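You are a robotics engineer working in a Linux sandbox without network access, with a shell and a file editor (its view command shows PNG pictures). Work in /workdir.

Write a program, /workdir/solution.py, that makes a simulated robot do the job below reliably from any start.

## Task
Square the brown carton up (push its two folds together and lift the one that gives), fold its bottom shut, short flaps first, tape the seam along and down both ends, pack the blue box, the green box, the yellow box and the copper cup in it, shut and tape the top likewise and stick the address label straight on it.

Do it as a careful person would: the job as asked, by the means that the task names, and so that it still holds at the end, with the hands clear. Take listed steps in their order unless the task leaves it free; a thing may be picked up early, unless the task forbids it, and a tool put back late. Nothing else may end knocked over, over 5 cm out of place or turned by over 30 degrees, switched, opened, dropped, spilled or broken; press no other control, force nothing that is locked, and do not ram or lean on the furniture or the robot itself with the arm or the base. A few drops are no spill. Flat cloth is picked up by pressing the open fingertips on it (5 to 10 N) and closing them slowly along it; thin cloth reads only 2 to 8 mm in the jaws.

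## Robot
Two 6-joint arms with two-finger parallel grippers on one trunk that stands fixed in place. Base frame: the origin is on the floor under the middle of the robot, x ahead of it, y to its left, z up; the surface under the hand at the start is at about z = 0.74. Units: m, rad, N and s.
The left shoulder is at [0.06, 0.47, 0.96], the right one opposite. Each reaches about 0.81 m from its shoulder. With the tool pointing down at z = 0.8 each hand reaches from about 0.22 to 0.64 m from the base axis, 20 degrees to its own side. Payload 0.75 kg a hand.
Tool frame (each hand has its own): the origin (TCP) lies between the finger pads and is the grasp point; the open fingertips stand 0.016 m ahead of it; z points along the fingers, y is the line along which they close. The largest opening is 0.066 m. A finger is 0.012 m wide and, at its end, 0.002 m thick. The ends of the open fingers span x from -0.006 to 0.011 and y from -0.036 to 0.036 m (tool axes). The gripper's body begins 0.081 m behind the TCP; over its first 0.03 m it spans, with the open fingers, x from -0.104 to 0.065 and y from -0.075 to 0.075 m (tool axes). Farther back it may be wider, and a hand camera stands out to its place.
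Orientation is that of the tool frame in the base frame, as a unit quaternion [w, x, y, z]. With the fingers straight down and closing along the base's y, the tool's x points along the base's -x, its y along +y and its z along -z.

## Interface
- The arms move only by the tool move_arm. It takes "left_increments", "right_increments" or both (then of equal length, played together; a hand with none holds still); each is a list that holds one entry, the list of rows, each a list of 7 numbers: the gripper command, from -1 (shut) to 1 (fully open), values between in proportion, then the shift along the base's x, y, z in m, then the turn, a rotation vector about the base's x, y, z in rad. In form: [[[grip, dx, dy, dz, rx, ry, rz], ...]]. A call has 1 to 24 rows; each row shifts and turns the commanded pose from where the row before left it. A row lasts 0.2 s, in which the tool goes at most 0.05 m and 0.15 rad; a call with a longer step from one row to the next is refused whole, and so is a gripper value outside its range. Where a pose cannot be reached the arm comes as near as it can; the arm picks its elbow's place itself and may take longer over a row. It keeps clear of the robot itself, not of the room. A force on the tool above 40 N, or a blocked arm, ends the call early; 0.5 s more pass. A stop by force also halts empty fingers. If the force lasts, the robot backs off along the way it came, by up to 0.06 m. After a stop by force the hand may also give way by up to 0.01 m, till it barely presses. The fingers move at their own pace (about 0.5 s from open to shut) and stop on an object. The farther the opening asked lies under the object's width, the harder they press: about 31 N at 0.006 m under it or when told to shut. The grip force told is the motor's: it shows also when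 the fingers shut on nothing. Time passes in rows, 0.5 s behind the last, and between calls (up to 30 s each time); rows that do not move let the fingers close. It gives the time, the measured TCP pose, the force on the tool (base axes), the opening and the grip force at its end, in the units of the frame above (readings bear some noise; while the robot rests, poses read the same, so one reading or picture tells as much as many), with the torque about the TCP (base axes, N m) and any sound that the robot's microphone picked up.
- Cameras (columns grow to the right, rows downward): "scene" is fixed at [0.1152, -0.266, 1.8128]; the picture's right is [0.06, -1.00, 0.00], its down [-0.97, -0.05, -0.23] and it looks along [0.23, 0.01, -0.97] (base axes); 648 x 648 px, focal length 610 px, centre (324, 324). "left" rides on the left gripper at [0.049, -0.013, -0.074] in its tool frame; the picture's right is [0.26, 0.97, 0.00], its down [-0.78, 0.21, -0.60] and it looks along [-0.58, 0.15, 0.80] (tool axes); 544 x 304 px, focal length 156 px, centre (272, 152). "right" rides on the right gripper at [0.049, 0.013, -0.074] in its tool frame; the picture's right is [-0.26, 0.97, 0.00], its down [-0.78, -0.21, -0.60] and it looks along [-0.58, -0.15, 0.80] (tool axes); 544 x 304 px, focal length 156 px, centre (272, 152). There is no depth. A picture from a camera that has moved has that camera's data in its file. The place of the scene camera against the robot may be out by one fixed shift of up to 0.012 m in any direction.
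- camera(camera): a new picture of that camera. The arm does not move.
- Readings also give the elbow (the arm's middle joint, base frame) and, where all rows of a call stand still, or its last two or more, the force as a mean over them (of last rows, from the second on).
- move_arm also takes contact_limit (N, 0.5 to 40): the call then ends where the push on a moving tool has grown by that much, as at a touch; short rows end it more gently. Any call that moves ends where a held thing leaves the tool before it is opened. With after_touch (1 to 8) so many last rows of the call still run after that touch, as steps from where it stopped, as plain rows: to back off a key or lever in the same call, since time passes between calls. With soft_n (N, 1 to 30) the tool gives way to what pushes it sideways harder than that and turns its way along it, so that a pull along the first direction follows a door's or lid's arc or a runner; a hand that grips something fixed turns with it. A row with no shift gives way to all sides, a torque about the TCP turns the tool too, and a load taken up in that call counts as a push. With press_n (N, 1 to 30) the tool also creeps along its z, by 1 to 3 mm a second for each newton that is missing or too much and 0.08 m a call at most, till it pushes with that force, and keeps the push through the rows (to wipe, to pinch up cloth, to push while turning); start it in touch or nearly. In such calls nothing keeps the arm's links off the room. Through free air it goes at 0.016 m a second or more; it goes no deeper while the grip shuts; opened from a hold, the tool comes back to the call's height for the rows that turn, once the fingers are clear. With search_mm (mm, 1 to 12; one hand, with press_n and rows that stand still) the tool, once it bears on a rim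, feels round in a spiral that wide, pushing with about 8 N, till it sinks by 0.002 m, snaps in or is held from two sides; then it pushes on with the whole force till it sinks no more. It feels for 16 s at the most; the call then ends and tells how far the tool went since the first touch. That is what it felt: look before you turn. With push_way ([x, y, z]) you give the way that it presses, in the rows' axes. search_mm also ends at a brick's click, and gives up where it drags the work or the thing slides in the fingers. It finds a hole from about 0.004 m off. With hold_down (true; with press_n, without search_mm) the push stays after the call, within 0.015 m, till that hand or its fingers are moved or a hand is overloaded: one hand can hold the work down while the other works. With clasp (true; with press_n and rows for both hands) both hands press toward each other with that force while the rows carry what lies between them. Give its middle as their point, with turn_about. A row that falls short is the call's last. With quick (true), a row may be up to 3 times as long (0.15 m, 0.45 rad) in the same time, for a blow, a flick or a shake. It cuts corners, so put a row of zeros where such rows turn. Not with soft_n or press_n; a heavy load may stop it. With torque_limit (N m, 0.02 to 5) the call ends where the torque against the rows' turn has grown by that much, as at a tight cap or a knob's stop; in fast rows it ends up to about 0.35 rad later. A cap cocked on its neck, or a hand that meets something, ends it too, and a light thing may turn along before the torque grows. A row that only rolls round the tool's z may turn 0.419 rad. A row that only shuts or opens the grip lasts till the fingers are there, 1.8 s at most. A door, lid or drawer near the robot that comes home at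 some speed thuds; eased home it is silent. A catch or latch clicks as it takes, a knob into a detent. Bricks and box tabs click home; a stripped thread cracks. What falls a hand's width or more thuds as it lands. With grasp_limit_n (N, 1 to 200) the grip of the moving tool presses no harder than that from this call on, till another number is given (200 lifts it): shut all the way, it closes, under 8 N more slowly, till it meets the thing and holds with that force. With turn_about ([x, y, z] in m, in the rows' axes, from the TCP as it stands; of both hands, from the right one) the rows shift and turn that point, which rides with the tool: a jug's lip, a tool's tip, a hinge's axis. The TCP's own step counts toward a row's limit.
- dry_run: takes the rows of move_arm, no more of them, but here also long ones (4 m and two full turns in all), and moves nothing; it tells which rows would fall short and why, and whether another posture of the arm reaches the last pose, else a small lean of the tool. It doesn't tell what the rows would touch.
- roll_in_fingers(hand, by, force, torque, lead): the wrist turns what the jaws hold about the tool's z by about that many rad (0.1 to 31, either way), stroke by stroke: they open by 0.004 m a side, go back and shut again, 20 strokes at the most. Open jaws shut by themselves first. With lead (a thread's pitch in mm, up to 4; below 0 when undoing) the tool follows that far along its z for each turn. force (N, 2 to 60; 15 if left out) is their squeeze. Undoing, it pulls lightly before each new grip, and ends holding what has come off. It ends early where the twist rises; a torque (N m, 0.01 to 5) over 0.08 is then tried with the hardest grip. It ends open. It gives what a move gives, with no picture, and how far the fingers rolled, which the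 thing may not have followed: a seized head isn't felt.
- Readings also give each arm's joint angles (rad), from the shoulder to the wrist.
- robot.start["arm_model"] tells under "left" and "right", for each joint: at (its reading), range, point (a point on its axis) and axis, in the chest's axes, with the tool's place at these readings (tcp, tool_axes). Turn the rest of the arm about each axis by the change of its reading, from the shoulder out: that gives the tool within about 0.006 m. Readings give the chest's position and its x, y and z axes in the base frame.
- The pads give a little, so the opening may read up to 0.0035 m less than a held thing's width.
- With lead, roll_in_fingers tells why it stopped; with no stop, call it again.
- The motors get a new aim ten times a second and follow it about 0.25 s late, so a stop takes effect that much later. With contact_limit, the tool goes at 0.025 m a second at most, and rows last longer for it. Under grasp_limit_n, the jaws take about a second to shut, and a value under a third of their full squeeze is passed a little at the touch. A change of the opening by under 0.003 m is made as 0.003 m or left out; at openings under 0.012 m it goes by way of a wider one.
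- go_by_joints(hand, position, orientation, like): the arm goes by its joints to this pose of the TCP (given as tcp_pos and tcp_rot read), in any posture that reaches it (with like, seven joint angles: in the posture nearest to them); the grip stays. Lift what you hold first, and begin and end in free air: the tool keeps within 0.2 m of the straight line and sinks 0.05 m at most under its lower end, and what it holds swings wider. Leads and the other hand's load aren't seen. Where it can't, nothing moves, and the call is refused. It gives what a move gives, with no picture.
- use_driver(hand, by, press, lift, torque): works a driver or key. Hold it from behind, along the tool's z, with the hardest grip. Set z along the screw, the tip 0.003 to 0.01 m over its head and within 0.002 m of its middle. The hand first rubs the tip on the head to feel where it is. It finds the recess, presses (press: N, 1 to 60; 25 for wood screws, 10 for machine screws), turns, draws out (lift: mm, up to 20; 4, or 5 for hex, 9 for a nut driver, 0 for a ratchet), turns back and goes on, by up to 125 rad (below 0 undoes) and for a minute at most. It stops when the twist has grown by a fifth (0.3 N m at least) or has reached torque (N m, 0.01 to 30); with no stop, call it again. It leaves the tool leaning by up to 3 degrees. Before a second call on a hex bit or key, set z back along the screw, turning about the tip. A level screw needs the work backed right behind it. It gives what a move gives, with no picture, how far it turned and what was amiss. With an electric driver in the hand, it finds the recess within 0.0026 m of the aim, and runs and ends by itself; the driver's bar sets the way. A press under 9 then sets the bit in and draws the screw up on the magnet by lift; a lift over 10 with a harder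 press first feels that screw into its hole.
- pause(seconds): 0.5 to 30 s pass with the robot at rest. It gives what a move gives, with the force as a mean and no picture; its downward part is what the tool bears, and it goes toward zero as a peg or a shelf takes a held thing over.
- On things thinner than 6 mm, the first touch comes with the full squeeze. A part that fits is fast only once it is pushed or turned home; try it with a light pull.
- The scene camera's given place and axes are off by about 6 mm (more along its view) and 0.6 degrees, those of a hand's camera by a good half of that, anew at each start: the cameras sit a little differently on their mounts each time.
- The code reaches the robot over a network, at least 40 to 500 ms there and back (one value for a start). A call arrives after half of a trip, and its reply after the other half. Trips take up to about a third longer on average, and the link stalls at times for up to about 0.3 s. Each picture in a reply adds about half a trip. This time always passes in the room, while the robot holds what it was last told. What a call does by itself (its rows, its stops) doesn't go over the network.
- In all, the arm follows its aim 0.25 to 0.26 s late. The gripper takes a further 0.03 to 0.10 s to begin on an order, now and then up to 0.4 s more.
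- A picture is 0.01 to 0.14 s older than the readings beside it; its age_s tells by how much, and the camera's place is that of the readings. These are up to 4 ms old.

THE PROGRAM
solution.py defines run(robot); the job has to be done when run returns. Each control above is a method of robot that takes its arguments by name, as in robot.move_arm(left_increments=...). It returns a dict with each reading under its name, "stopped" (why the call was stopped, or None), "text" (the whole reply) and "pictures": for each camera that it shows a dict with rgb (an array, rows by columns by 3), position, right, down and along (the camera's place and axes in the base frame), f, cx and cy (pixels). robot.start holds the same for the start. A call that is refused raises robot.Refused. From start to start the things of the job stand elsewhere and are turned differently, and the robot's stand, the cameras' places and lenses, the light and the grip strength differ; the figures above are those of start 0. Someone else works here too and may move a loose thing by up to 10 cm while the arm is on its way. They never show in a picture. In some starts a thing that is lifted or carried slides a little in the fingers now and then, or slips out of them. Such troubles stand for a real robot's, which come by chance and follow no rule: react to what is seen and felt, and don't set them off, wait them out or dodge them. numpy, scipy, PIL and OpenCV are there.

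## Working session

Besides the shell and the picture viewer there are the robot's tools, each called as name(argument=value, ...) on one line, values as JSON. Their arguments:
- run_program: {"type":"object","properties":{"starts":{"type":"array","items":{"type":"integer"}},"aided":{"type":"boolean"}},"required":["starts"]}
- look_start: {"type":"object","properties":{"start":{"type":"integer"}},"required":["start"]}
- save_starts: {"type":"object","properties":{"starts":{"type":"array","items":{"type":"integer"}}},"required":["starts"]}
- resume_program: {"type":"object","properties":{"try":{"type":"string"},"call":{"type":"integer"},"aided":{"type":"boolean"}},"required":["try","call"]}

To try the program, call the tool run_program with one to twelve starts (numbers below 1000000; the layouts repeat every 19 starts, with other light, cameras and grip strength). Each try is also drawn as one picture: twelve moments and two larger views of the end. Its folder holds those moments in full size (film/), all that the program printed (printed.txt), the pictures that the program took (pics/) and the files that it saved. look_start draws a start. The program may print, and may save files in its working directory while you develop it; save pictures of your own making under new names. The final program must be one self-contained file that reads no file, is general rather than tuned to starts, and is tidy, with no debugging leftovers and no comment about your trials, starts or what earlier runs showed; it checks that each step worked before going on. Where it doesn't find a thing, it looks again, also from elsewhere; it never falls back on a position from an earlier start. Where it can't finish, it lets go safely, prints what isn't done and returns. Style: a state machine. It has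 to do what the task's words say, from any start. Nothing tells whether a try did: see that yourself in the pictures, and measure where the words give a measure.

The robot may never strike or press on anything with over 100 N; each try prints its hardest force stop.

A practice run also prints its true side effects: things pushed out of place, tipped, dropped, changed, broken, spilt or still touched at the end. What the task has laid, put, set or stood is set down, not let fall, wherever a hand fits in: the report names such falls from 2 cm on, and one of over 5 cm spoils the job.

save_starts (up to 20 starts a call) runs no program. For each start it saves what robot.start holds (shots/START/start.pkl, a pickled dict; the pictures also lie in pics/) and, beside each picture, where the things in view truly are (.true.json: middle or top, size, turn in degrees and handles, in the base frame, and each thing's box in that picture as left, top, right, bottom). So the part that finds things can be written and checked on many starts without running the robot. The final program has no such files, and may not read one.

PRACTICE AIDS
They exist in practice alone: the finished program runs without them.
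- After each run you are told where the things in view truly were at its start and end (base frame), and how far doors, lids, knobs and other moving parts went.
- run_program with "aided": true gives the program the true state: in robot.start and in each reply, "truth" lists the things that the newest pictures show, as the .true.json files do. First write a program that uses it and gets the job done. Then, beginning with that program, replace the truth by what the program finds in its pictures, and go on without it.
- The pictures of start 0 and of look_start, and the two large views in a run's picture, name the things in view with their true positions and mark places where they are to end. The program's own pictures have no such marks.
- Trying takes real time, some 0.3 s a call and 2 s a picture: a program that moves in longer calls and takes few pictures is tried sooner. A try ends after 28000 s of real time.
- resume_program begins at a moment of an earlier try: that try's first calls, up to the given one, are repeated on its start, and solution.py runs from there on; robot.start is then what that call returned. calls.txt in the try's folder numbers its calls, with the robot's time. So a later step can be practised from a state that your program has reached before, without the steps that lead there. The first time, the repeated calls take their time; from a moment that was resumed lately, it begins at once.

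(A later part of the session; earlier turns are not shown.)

View /tmp/m.png

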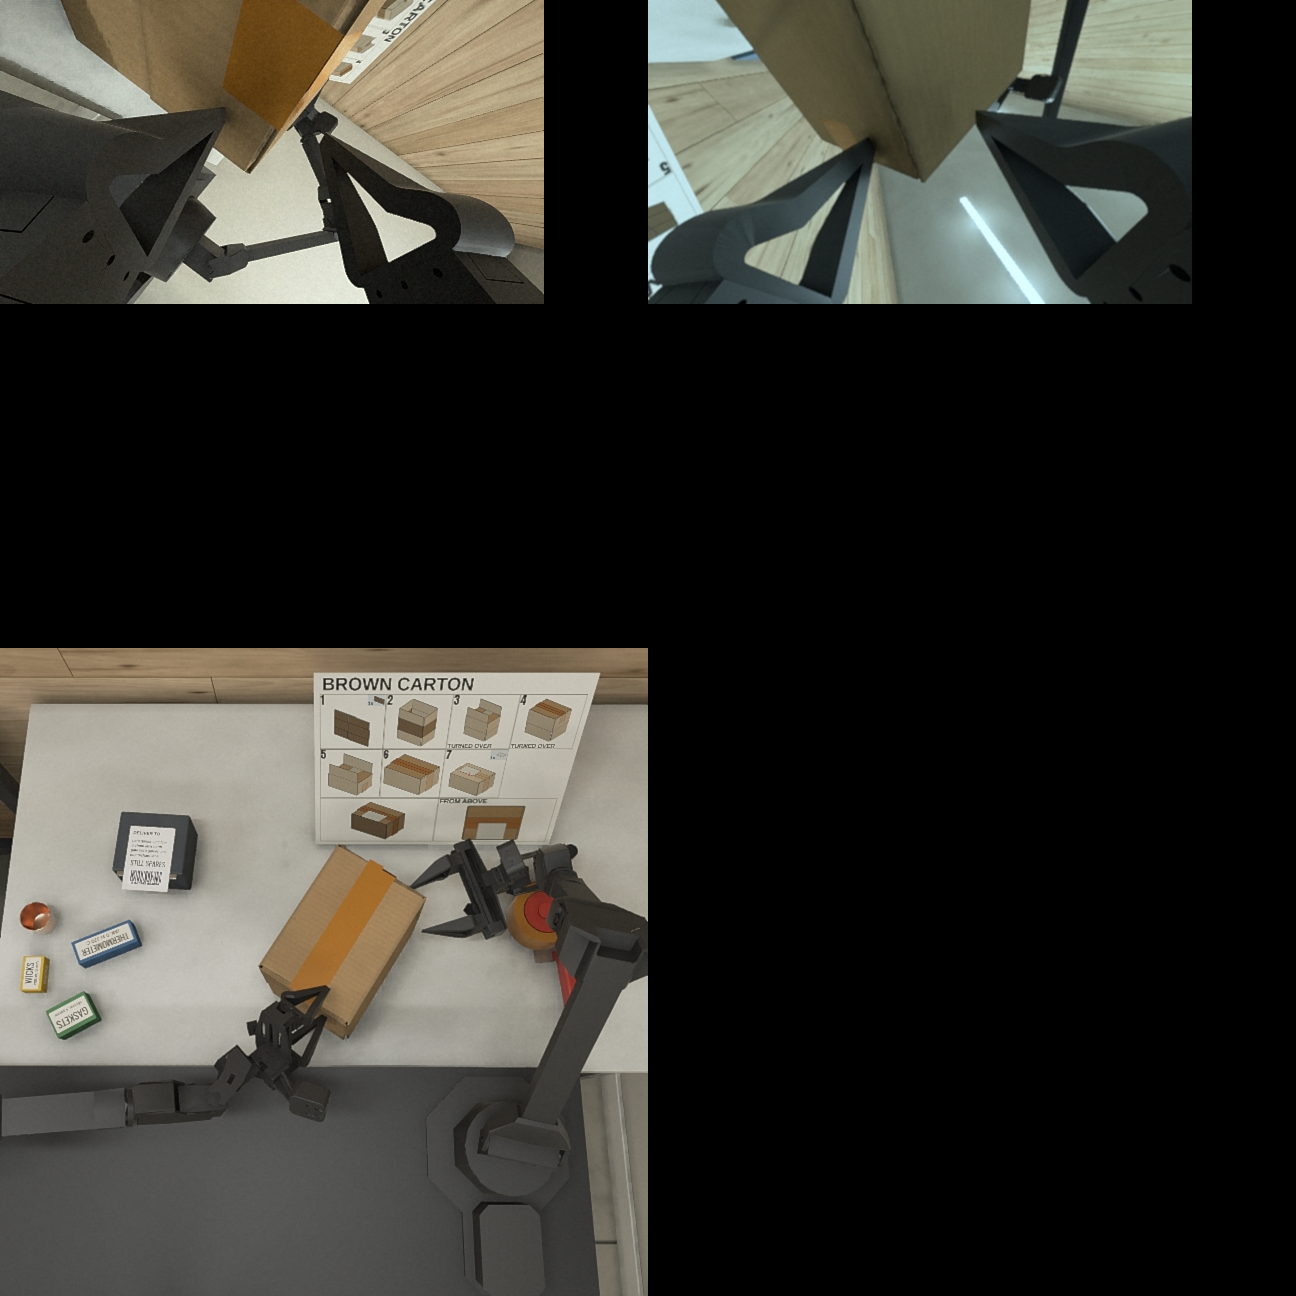

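```bash
cd /workdir; grep -n "^def slide" -A42 src/55_items.py src/58_squaring.py | cut -d- -f3- | cut -c1-170; grep -n "class Carton" -A14 src/40_things.py
```

```text
src/55_items.py:159:def slide_path(thing, goal):
    return [thing.T, *between(thing.T, goal, steps(thing.T, goal, 0.03, 0.15))]


src/55_items.py:163:def slide(bench, arm, thing, goal, opening=FULL_OPENING):
    """Press the open fingertips on the thing's upper side and draw it to the goal; False if the arm cannot."""
    body, paths, costs = bench.body, [], []
    for azimuth, tilt in itertools.product(rad(np.arange(0, 360, 15)), rad([0, 20, 40, 55])):
        R = leaning(heading(azimuth), tilt)
        grip = np.linalg.inv(thing.T) @ tips_at(apply(thing.T, thing.top) + Z * 0.006 * math.sin(tilt), R)
        if thing is bench.carton or abs(grip[1, 1]) * opening / 2 < thing.half[1] - 0.007:
            path = [T @ grip for T in slide_path(thing, goal)]
            paths.append([moved(path[0], Z * 0.05), *path, moved(path[-1], Z * 0.05)])
            costs.append(0.3 * tilt)
    choice = arm.choose(paths, np.array(costs), bench.solids(thing), opening) if paths else None
    if choice is None:
        return False
    bench.park(body.other(arm))
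    body.reach(arm, choice, opening, bench.solids())
    bench.confirm(thing)
    body.go({arm: moved(choice.poses[1], Z * 0.003)}, pace=0.01, fix=2, within=0.0015)
    body.press(arm, -Z, 9, choice.poses[2:-1], pace=0.008)
    for _ in range(2):
        body.press(arm, -Z, 9, [choice.poses[-2]], wait=1, pace=0.008)
    thing.T = goal
    body.go({arm: moved(arm.aim, Z * (choice.poses[-1] - arm.aim)[2, 3])}, fix=1, within=0.005)
    return True


def taking_score(bench, item, extra=()):
    """How well a hand could take the item, were the carton and the other items out of its way."""
    solids, (grips, costs) = bench.solids(bench.carton, *bench.items) + extra, any_grips(item)
    return max(arm.rate(descents(item.T @ grips), solids, open_for(item))[0].max() for arm in bench.body.arms)


def draw_nearer(bench, item):
    """Slide a box that cannot be gripped to where it can; False if there is no such way."""
    solids, (grips, costs) = bench.solids(item), any_grips(item)
    for far, way, spin in itertools.product((0.03, 0.06, 0.09), rad([180, 210, 150, 240, 120]), rad([0, -30, 30, -60, 60])):
        goal = moved(item.T @ pose(R=turn(Z * spin)), heading(way) * far)
        if solids.gap([(T, item.half) for T in slide_path(item, goal)[1:]]) > 0.006:
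            for arm in bench.body.arms:
                choice = arm.choose(descents(goal @ grips), costs, solids, open_for(item))
                if choice and choice.score > 0.6 and slide(bench, arm, item, goal, 0.045):
                    return True
    return False

180:class Carton:
181-    """Its frame has x along the seam, y from the front wall to the back wall and z towards the bottom.
182-    The front wall keeps its place in that frame when the angle at the corners changes."""
183-
184-    name, least_match, last_move = "carton", 0.4, ()
185-
186-    def __init__(self, T=None, angle=SQUARE):
187-        self.T, self.angle, self.rigid = T, angle, False
188-        self.short = dict.fromkeys(FLAPS, 0.0)
189-        self.long = dict.fromkeys(FLAPS, 0.0)
190-
191-    def guesses(self, x, y):
192-        if self.angle < rad(60):
193-            return [resting(x, y, yaw, ON_FRONT) for yaw in rad(range(-160, -20, 4))]
194-        return [resting(x, y, bearing(self.T[:3, 0]) + spin, self.way) for spin in rad(range(-80, 91, 10))]
```

```bash
cd /workdir && wc -l src/*.py && cat src/60_turning.py
```

```text
    13 src/00_head.py
   131 src/10_geometry.py
   230 src/20_arm.py
   189 src/30_body.py
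   267 src/40_things.py
   210 src/45_seeing.py
   290 src/50_bench.py
   225 src/55_items.py
   217 src/58_squaring.py
   232 src/60_turning.py
    87 src/62_flaps.py
   330 src/65_taping.py
    78 src/70_packing.py
   113 src/80_label.py
   229 src/90_job.py
  2841 total
# ---------------------------------------------------------------- moving and turning the carton

CLASP_FORCE = 8
PINCH_OPENING = 0.05


def tilt_of(T):
    return math.acos(np.clip(T[2, 2], -1, 1))


def carton_path(carton, goal, held, hop, late=0.0):
    """Poses of the carton, led by its point held, to the goal. If it is to rest on another face there, the edge
    between the two faces is drawn to its last place while that point rises over it; then it rolls over this edge.
    The share late of the drawing is left for the roll."""
    start = carton.T
    down, new_down = -start[2, :3], -goal[2, :3]
    rolls = abs(down @ new_down) < 0.5
    edge, axis, peak = held, X, 0.0
    if rolls:
        points = corners(carton.shape())
        edge, axis = sum(d * (points @ d).max() for d in (down, new_down)), goal[:3, :3] @ np.cross(new_down, down)
        peak = math.atan2((edge - held) @ new_down, (edge - held) @ down)
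    first, last, yaw = apply(start, edge), apply(goal, edge), wrap(bearing(start[:3, 0]) - bearing(goal[:3, 0]))

    def rolled(angle):
        return swung(goal, last, axis * (angle - math.pi / 2)) if rolls else goal

    path = [start]
    for part in np.linspace(0, 1, 2 + int(max(peak / 0.18, abs(yaw) / 0.25, np.linalg.norm(last - first) / 0.04))):
        to_go = 1 - part ** (2 if rolls else 1)
        path.append(moved(swung(rolled(peak * part), last, Z * yaw * to_go), flat(first - last) * (late + (1 - late) * to_go) + Z * hop))
    if rolls:
        path += [moved(rolled(peak + (math.pi / 2 - peak) * part), flat(first - last) * late * (1 - part) + Z * (hop + (0.003 - hop) * part))
                 for part in (0.25, 0.5, 0.75, 1)]
    return np.array(path + [goal])


def clear_path(carton, path, solids):
    """Least distance between the carton, all along the path, and the solids; a tight start is allowed for."""
    lacking = max(0.007 - solids.gap(placed(path[0], carton.shape())), 0)
    return lacking + solids.gap([box for T in path[1:] for box in placed(T, carton.shape())])


def flap_grips(arm, carton, flap):
    """Tool poses in the carton's frame that pinch the edge of the long flap with this frame, and their costs."""
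    own, grips, costs = Solids(carton.shape()), [], []
    for slant, place, flip in itertools.product(rad(np.arange(-60, 61, 15)), (-0.07, -0.035, 0, 0.035, 0.07), (1, -1)):
        grips.append(flap @ pose((place, 0, FLAP - 0.01), axes(-Z * math.cos(slant) + X * math.sin(slant), y=flip * Y)))
        costs.append(0.15 * abs(slant) + 3 * abs(place))
    free = arm.hand_gap(np.array(grips), own, PINCH_OPENING) > 0.008
    return np.array(grips)[free], np.array(costs)[free]


def plan_pinch(arm, carton, goal, solids, sides=(1, -1)):
    """How one hand takes a long flap and leads the carton to the goal, and the carton's path; None if it cannot.
    To be stood up, it is taken by its upper flap, which bends outwards under the load."""
    lying, end, plans = carton.way in (ON_FRONT, ON_BACK), carton.upper_end, []
    for side in [int(np.sign(carton.T[2, 1]))] if lying else sides:
        path = carton_path(carton, goal, LONG_HINGE * vec(0, side, end), 0.01 if lying else 0.002)
        if clear_path(carton, path, solids) > 0.004:
            flap = carton.flap(True, end, side) @ pose(R=turn(X * end * rad(-12) * lying))
            grips, costs = flap_grips(arm, carton, flap)
            away = pose(flap[:3, 2] * 0.04)
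            choice = arm.choose(np.concatenate([[path[0] @ away], path, [goal @ away]])[None] @ grips[:, None], costs, solids, PINCH_OPENING)
            plans += [(choice, path)] if choice else []
    return max(plans, key=lambda plan: plan[0].score, default=None)


def pinch_and_lead(bench, arm, choice, goal):
    body = bench.body
    body.reach(arm, choice, PINCH_OPENING, bench.solids())
    bench.confirm(bench.carton)
    body.go({arm: choice.poses[1]}, pace=0.012, fix=2, within=0.0015)
    body.grip(arm, 0)
    if arm.width < 0.0008:
        raise Setback("the flap is not between the fingers")
    bench.carton.last_move = (bench.carton.T, goal)
    for T in choice.poses[2:-1]:
        body.go({arm: T}, pace=0.015, fix=1, within=0.002)
    bench.carton.T = goal
    body.grip(arm, PINCH_OPENING)
    body.go({arm: choice.poses[-1]}, fix=1, within=0.005)


def true_up(bench):
    """Shear the standing tube back to square by one of its long walls; the other stays put on the table."""
    carton, solids = bench.carton, bench.solids(bench.carton)
    skew = X * INNER_WIDTH * math.cos(carton.angle)
    for arm, side in itertools.product(bench.body.arms[::-1], (-1, 1)):
        plan = plan_pinch(arm, carton, carton.T @ pose(-side * skew), solids, [side])
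        if plan:
            pinch_and_lead(bench, arm, plan[0], carton.T @ pose(skew * (side < 0)))
            carton.angle = SQUARE
            return
    raise Setback("the carton stands askew")


def clasp_grips(arm, carton, held):
    """Tool poses in the carton's frame that press on an end wall in line with the point held, and their costs.
    The edge of one pad does the pressing, since only the pads grip; the other finger reaches past the wall's rim."""
    own, wall = Solids(carton.shape()), carton.wall(False, np.sign(carton.T[1, 0] * arm.shoulder[1]))
    out, spot = wall[:3, 1], apply(wall, Y * CARD / 2) + held
    grips, costs = [], []
    for round_, skew, slant, finger in itertools.product(rad(np.arange(0, 360, 15)), rad([22, 32, 42]), rad([-20, 0, 20]), (1, -1)):
        rim = turn(out * round_) @ Z
        R = axes(-out * math.cos(skew) - rim * math.sin(skew), y=finger * (out * math.sin(skew) - rim * math.cos(skew))) @ turn(Y * slant)
        pad = FINGERTIP + vec(-0.006 * np.sign(round(R[:, 0] @ out, 3)), finger * FULL_OPENING / 2, 0)
        grips.append(pose(spot - R @ pad, R))
        past = [apply(swung(grips[-1], spot, out * lag), pad * vec(1, -1, 1)) for lag in rad([-15, 15])]
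        costs.append(0.3 * abs(slant) + 0.3 * abs(skew - rad(32)) if own.distance(np.array(past)).min() > 0.016 else np.inf)
    free = (arm.hand_gap(np.array(grips), own, FULL_OPENING) > 0.008) & np.isfinite(costs)
    return np.array(grips)[free], np.array(costs)[free], out


def plan_clasp(arm, grips, path, solids):
    """How one hand keeps to one of its clasp grips all along the carton's path."""
    grips, costs, out = grips
    apart = pose(out * 0.045)
    return arm.choose(np.concatenate([[path[0] @ apart], path, [path[-1] @ apart]])[None] @ grips[:, None], costs, solids, FULL_OPENING)


def clasp_and_lead(bench, plan, path):
    body, carton = bench.body, bench.carton

    def outwards(arm, T):
        return T[:3, 0] * np.sign(T[1, 0] * arm.shoulder[1])

    for arm, choice in plan.items():
        body.reach(arm, choice, FULL_OPENING, bench.solids())
    bench.confirm(carton)
    for gap, pace in ((0.015, 0.015), (0.003, 0.005)):
        body.go({arm: moved(choice.poses[1], gap * outwards(arm, path[0])) for arm, choice in plan.items()}, pace=pace, fix=2, within=0.002)
    carton.last_move, T = (path[0], path[-1]), path[0]
    try:
        body.play({arm: np.tile(arm.aim, (8, 1, 1)) for arm in plan}, press_n=CLASP_FORCE, clasp=True)
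        body.clasp({arm: choice.poses[2] for arm, choice in plan.items()}, CLASP_FORCE, 0.0025)
        for i, T in enumerate(path[2:], 3):
            for half in (0, 1):
                body.clasp({arm: between(*choice.poses[i - 1:i + 1], 2)[half] for arm, choice in plan.items()}, CLASP_FORCE, 0.005)
            if rad(20) < tilt_of(T) < rad(60) and tilt_of(bench.seen_near(T)) < tilt_of(T) - rad(17):
                raise Setback("the carton has slipped between the hands")
        carton.T = path[-1]
    finally:
        body.rebase(*plan)
        body.shift({arm: outwards(arm, T) * 0.045 for arm in plan}, pace=0.005)
    body.go({arm: choice.poses[-1] for arm, choice in plan.items()}, pace=0.01, fix=2, within=0.004)


def swept(carton, path, plan):
    """The boxes that the carton and the arms take up on their way."""
    return ([box for T in path for box in placed(T, carton.shape())]
            + [box for arm, choice in plan.items() for q in choice.joints for box in arm.boxes(q)])


def lay_on_side(bench):
    """Roll the carton, between both hands, from its legs onto a long wall, with its open end towards the robot."""
    body, carton, solids = bench.body, bench.carton, bench.lasting()
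    now, goals, best = bearing(carton.T[:3, 0]), [], (0, None, None)
    for x, y, yaw in itertools.product(np.arange(0.33, 0.5, 0.02), np.arange(-0.26, -0.11, 0.03), rad([-45, -55, -65, -75, -88])):
        both = [resting(x, y, now + wrap(yaw - now, math.pi), way) for way in (ON_FRONT, ON_BACK)]
        goals.append(max(both, key=lambda T: T[0, 2]))
    goals.sort(key=lambda T: np.linalg.norm(T[:2, 3] - carton.T[:2, 3]) + 0.1 * abs(wrap(bearing(T[:3, 0]) - now)))
    held = goals[0][2, :3] * 0.045 + carton.T[2, :3] * 0.022
    grips = {arm: clasp_grips(arm, carton, held) for arm in body.arms}
    for late, goal in itertools.product((0, 0.3, 0.55), goals):
        if best[0] > (0.3 if late else 0.6):
            break
        path, lying = carton_path(carton, goal, held, 0.008, late), carton.as_if(goal)
        room = clear_path(carton, path, solids)
        fallen_back = min(apply(T, -Z * BOTTOM_UP[1])[0] for T in path if tilt_of(T) < rad(36))
        if room < 0.004 or fallen_back < bench.near_edge + 0.03 or corners(lying.boxes())[:, 0].min() < bench.near_edge - 0.03:
            continue
        plan = {body.left: plan_clasp(body.left, grips[body.left], path, solids)}
        if least_score(plan.values()) > best[0]:
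            plan[body.right] = plan_clasp(body.right, grips[body.right], path, solids)
        score = min(least_score(plan.values()), room / 0.02)
        if score > best[0] and any(plan_pinch(body.right, lying, T, solids) for T in standing_near(lying, UPRIGHT)):
            best = score, path, plan
    path, plan = best[1:]
    if plan is None:
        goal = resting(0.37, -0.2, now + wrap(rad(-44) - now, math.pi), BOTTOM_UP)
        if not slide(bench, body.right, carton, goal):
            raise Setback("there is no room to turn the carton over")
    elif not clear_one(bench, swept(carton, path, plan)):
        clasp_and_lead(bench, plan, path)


def standing_near(carton, way):
    """Poses near by in which the lying carton could be stood up."""
    x, y = carton.T[:2, 3]
    return [resting(x + dx, y + dy, bearing(carton.T[:3, 0]) + spin, way)
            for dx, dy, spin in itertools.product((-0.03, 0, -0.06, 0.03, 0.06), (0, -0.04, 0.04), rad([0, 20, -20])) if x + dx > 0.33]


def best_places(bench, way, yaws, worth, leftmost):
    """Poses in which the carton could rest that way with its seam at the yaws (degrees), and their worth.
    The best come first: those that are near and amid other good ones."""
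    carton, solids = bench.carton, bench.lasting()
    now = bearing(carton.T[:3, 0])
    spans = np.arange(max(0.32, bench.near_edge + 0.08), 0.5, 0.02), np.arange(-0.3, leftmost, 0.02), rad(yaws)
    poses = [resting(x, y, now + wrap(yaw - now, math.pi), way) for x, y, yaw in itertools.product(*spans)]
    scores = np.array([max(worth(carton.as_if(T), solids), 0) if solids.gap(placed(T, carton.shape())) > 0.012 else 0 for T in poses])
    around = uniform_filter(scores.reshape([len(span) for span in spans]), 3, mode=("constant", "constant", "nearest")).ravel()
    rank = np.minimum(scores, around) - np.array([np.linalg.norm(T[:2, 3] - carton.T[:2, 3]) for T in poses]) / 2
    return [(scores[i], poses[i]) for i in np.argsort(-rank) if scores[i] > 0]


def bring(bench, way, yaws, worth, leftmost=-0.05):
    """True if the carton rests that way where worth(carton, solids) is good enough; if not, take a step towards that."""
    body, carton, solids = bench.body, bench.carton, bench.lasting()
    present = worth(carton, solids) if carton.way == way else -np.inf
    if present > 0.45:
        return True
    if {carton.way, way} == {BOTTOM_UP, UPRIGHT}:
        lay_on_side(bench)
        return False
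    anywhere = [(0, T) for T in standing_near(carton, way) if carton.way != way]
    for score, goal in best_places(bench, way, yaws, worth, leftmost) + anywhere:
        if present > max(score - 0.2, 0):
            return True
        if carton.shut:
            if slide(bench, body.right, carton, goal):
                return False
            continue
        for arm in (body.right, body.left):
            plan = plan_pinch(arm, carton, goal, solids)
            if plan and plan[0].score > 0.3:
                choice, path = plan
                if not clear_one(bench, swept(carton, path, {arm: choice})):
                    pinch_and_lead(bench, arm, choice, goal)
                return False
    raise Setback("the carton cannot be brought to a place to work at")
```

```bash
cd /workdir && cat src/90_job.py && sed -n 170,260p src/40_things.py
```

```text
# ---------------------------------------------------------------- the job

STEPS = ["square the carton", "fold and tape the bottom", "pack the carton", "fold and tape the top", "stick the label on",
         "put the tape gun back"]
MOST_VISITS, MOST_SETBACKS = 24, 25


class Job:
    """The state machine. Each state looks, does what is still missing and names the next state."""

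    def __init__(self, robot):
        self.body = Body(robot)
        self.bench = Bench(self.body)
        self.trued = self.tidied = self.steps_done = 0

    def run(self):
        state, visits, setbacks = "survey", Counter(), 0
        while state != "done":
            visits[state, self.steps_done] += 1
            if visits[state, self.steps_done] > MOST_VISITS or setbacks > MOST_SETBACKS:
                return self.give_up()
            try:
                state = getattr(self, state)()
            except Exception as setback:
                print(f"{state}: {setback}")
                setbacks += 1
                state = self.recover(state)
        print("The carton is packed, taped and labelled.")

    def survey(self):
        self.bench.survey()
        return "square"

    def square(self):
        bench, carton = self.bench, self.bench.carton
        bench.refresh()
        if deg(carton.angle) > RAISED:
            self.steps_done = 1
            return "fold_short"
        plan = squaring_place(bench, bench.lasting())
        if plan is None:
            raise Setback("there is no room to square the carton")
        room = squaring_room(bench, plan)
        if store_one(bench, items_in(bench, room + [WORK_AREA]), room + [WORK_AREA]):
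            return "square"
        if any(draw_nearer(bench, item) for item in bench.items if not item.round and taking_score(bench, item) < 0):
            return "square"
        if items_in(bench, room):
            plan = squaring_place(bench, bench.solids(carton))
        if plan is None:
            clear_one(bench, room)
        elif plan.place is carton.T:
            raise_walls(bench, plan)
        elif not shift_carton(bench, plan.place):
            raise Setback("the carton cannot be drawn to its place")
        return "square"

    def labelling_worth(self, carton, solids):
        shut = carton.as_if()
        shut.set_flaps(shut.short, SQUARE)
        shut.set_flaps(shut.long, SQUARE)
        return 0.3 + least_score(plan_label(self.body.left, self.bench.feeder, shut, solids))

    def sealing_worth(self, carton, solids):
        score = least_score(plan_long_flaps(self.body, carton, solids).values())
        if score > 0:
            score = min(score, least_score(plan_taping(self.body, carton, solids).values()))
        if score > 0 and carton.rigid:
            score = min(score, max(self.labelling_worth(carton, solids), 0.3))
        return score

    def folding_worth(self, carton, solids):
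        score = least_score(plan_short_flaps(self.body, carton, solids).values())
        return score if score < 0.5 else min(score, 0.5 + max(self.sealing_worth(carton, solids), 0) / 2)

    def fold_short(self):
        bench, carton = self.bench, self.bench.carton
        bench.refresh()
        if not bring(bench, UPRIGHT if carton.rigid else BOTTOM_UP, (-90, -80, -70, -54, -48, -42), self.folding_worth):
            return "fold_short"
        if not carton.rigid and abs(deg(carton.angle) - 90.5) > 4 + self.trued:
            self.trued += 1
            true_up(bench)
            return "fold_short"
        fold_short_flaps(bench, plan_short_flaps(self.body, carton, bench.lasting()))
        return "fold_long"

    def fold_long(self):
        bench, carton = self.bench, self.bench.carton
        bench.refresh()
        if carton.short[carton.upper_end, 1] < SQUARE:
            return "fold_short"
        if not bring(bench, UPRIGHT if carton.rigid else BOTTOM_UP, range(-54, -29, 4), self.sealing_worth):
            return "fold_long"
        fold_long_flaps(bench, plan_long_flaps(self.body, carton, bench.lasting()))
        return "fetch_gun"

    def check_flaps(self):
        """Long flaps that have hardly been bent were jammed by the short ones."""
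        bench = self.bench
        bench.park()
        if not bench.fit_flaps():
            bench.refresh()
        return "fold_long" if bench.carton.least_bend > rad(22) else "fold_short"

    def fetch_gun(self):
        take_gun(self.bench)
        return "tape"

    def tape(self):
        set_swing(self.bench)
        strip = Strip(self.bench)
        strip.up_the_wall()
        strip.along_the_top()
        strip.down_the_wall()
        strip.cut()
        return "return_gun"

    def return_gun(self):
        self.bench.park(self.body.left)
        lay_gun(self.bench)
        return "check_tape"

    def check_tape(self):
        bench, carton = self.bench, self.bench.carton
        bench.park()
        bench.fit_flaps()
        view = bench.refresh()
        if bench.gun.astray and self.tidied < 3:
            self.tidied += 1
            take_gun(bench)
            return "return_gun"
        if not seam_is_taped(view, carton) or min(tab_length(bench, arm) for arm in self.body.arms) < 0.03:
            return "fold_long"
        self.steps_done += 1
        if carton.rigid:
            return "label"
        carton.rigid = True
        return "pack"

    def packing_worth(self, carton, solids):
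        if carton.T[1, 3] > PACKING_LEFTMOST:
            return -np.inf
        return least_score(plan_packing(self.body.right, item, carton, solids) for item in make_items())

    def pack(self):
        bench = self.bench
        view = bench.refresh()
        if bench.carton.way == UPRIGHT and is_packed(bench, view, bench.items[0]):
            bench.items.pop(0)
        if not bench.items:
            self.steps_done = 3
            return "fold_short"
        if bench.items[0].stuck and bench.carton.way == UPRIGHT:
            return "give_way"
        if bring(bench, UPRIGHT, range(-30, 11, 8), self.packing_worth):
            pack(bench, bench.items[0])
        return "pack"

    def give_way(self):
        """Get the carton out of the way of the hand that is to take the next item, and put that within easy reach."""
        bench, item = self.bench, self.bench.items[0]
        bench.refresh()
        if not bring(bench, UPRIGHT, range(-60, 1, 30), lambda carton, _: taking_score(bench, item, carton.boxes()), leftmost=0.05):
            return "give_way"
        if not store_one(bench, [item], [WORK_AREA]):
            make_room(bench, item, [WORK_AREA])
        item.stuck = False
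        return "pack"

    def label(self):
        bench, carton = self.bench, self.bench.carton
        bench.refresh()
        if not bring(bench, UPRIGHT, range(-60, -29, 10), self.labelling_worth):
            return "label"
        taking, laying = plan_label(self.body.left, bench.feeder, carton, bench.solids(carton))
        take_label(bench, taking)
        lay_label(bench, laying)
        return "press_label"

    def press_label(self):
        bench = self.bench
        view = bench.refresh()
        bench.label.T = label_place(bench.carton)
        if not bench.refine(bench.label, view):
            return "label"
        press_label(bench)
        self.steps_done = 5
        return "finish"

    def finish(self):
        bench = self.bench
        bench.refresh()
        if not bench.gun.astray:
            return "done"
        take_gun(bench)
        lay_gun(bench)
        return "finish"

    def recover(self, state):
        """Free the hands after a setback, and name the state to go on with."""
        body, bench = self.body, self.bench
        lifted = bench.gun.T is None and bench.gun.home is not None
        with_gun = lifted and holds_gun(body.right)
        if with_gun and state == "tape":
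                body.back_off(body.right)
        if lifted and not with_gun:
            bench.gun.T, bench.gun.missed = bench.gun.home, True
        for arm in body.arms:
                let_go(bench, arm, keep=with_gun and arm is body.right)
        if lifted and state != "finish":
            return "return_gun" if with_gun else "check_tape"
        if with_gun:
                lay_gun(bench)
        return {"fold_long": "check_flaps", "fetch_gun": "check_flaps", "return_gun": "check_tape", "label": "press_label"}.get(state, state)

    def give_up(self):
            if self.recover("return_gun") == "return_gun":
                self.return_gun()
            self.bench.park()
        print("Not done:", "; ".join(STEPS[self.steps_done:]))


def run(robot):
    Job(robot).run()
FLAT, SQUARE = rad(2), rad(90)
# How the carton rests: its roll about the seam, and the height of its middle over the table.
WAYS = BOTTOM_UP, ON_FRONT, UPRIGHT, ON_BACK = (0, 0.1265), (90, HALF_WIDTH), (180, 0.052), (-90, HALF_WIDTH)


def resting(x, y, yaw, way):
    roll, height = way
    return planar(x, y, yaw, TABLE + height) @ pose(R=turn(X * rad(roll)))


class Carton:
    """Its frame has x along the seam, y from the front wall to the back wall and z towards the bottom.
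    The front wall keeps its place in that frame when the angle at the corners changes."""

    name, least_match, last_move = "carton", 0.4, ()

    def __init__(self, T=None, angle=SQUARE):
        self.T, self.angle, self.rigid = T, angle, False
        self.short = dict.fromkeys(FLAPS, 0.0)
        self.long = dict.fromkeys(FLAPS, 0.0)

    def guesses(self, x, y):
        if self.angle < rad(60):
            return [resting(x, y, yaw, ON_FRONT) for yaw in rad(range(-160, -20, 4))]
        return [resting(x, y, bearing(self.T[:3, 0]) + spin, self.way) for spin in rad(range(-80, 91, 10))]

    @property
    def least_bend(self):
        """Of the two upper long flaps."""
        return min(self.long[self.upper_end, side] for side in (1, -1))

    @property
    def shut(self):
        return self.least_bend > rad(75)

    @property
    def way(self):
        roll = math.atan2(self.T[2, 1], self.T[2, 2])
        return min(WAYS, key=lambda way: abs(wrap(rad(way[0]) - roll)))

    @property
    def upper_end(self):
        """The end that is up or, if the carton lies, the one that is to come up."""
        return TOP if self.way == UPRIGHT or self.way != BOTTOM_UP and self.rigid else BOTTOM

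    @property
    def seam_frame(self):
        """Frame in the middle of the upper opening, with x along the seam, away from the left arm."""
        x, y, z = apply(self.T, (heading(self.angle) - Y) * INNER_WIDTH / 2 + Z * LONG_HINGE * self.upper_end)
        return planar(x, y, wrap(bearing(self.T[:3, 0]) + rad(40), math.pi) - rad(40), z)

    @property
    def top(self):
        if self.shut:
            return Z * self.upper_end * (LONG_HINGE[2] + CARD / 2)
        return apply(self.wall(True, 1), (-0.07 * math.cos(self.angle), CARD / 2, 0))

    def set_flaps(self, flaps, angle):
        for side in (1, -1):
            flaps[self.upper_end, side] = angle

    def wall(self, long, side):
        """Frame in the middle of a wall, with x along it and y out of the carton."""
        across = heading(self.angle)
        middle = (across - Y) * INNER_WIDTH / 2 + side * (across * INNER_WIDTH if long else X * INNER_LENGTH) / 2
        out = side * (Y if long else np.cross(across, Z))
        return pose(middle + out * CARD / 2, axes(Z, y=out))

    def flap(self, long, end, side):
        """Frame in the middle of a flap's hinge, with x along it and z towards its free edge."""
        angle, hinge = (self.long[end, side], LONG_HINGE) if long else (self.short[end, side], SHORT_HINGE)
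        return self.wall(long, side) @ pose(Z * hinge[2] * end, turn(X * (angle if end == BOTTOM else math.pi - angle)))

    def shape(self):
        """Walls and flaps as boxes in the carton's frame."""
        boxes = []
        for long, side in itertools.product((True, False), (1, -1)):
            half = (INNER_LENGTH if long else INNER_WIDTH) / 2
            boxes.append((self.wall(long, side), vec(half, CARD / 2, HALF_HEIGHT)))
            boxes += [(self.flap(long, end, side) @ pose(Z * FLAP / 2), vec(half - 0.002, CARD / 2, FLAP / 2)) for end in (BOTTOM, TOP)]
        return boxes

    def boxes(self):
        return placed(self.T, self.shape())

    def parts(self):
        return [part(T, half, BROWN) for T, half in self.boxes()]

    def with_flaps(self, long, near, far):
        """A copy whose upper long or short flaps stand at these angles."""
        other = self.as_if()
```

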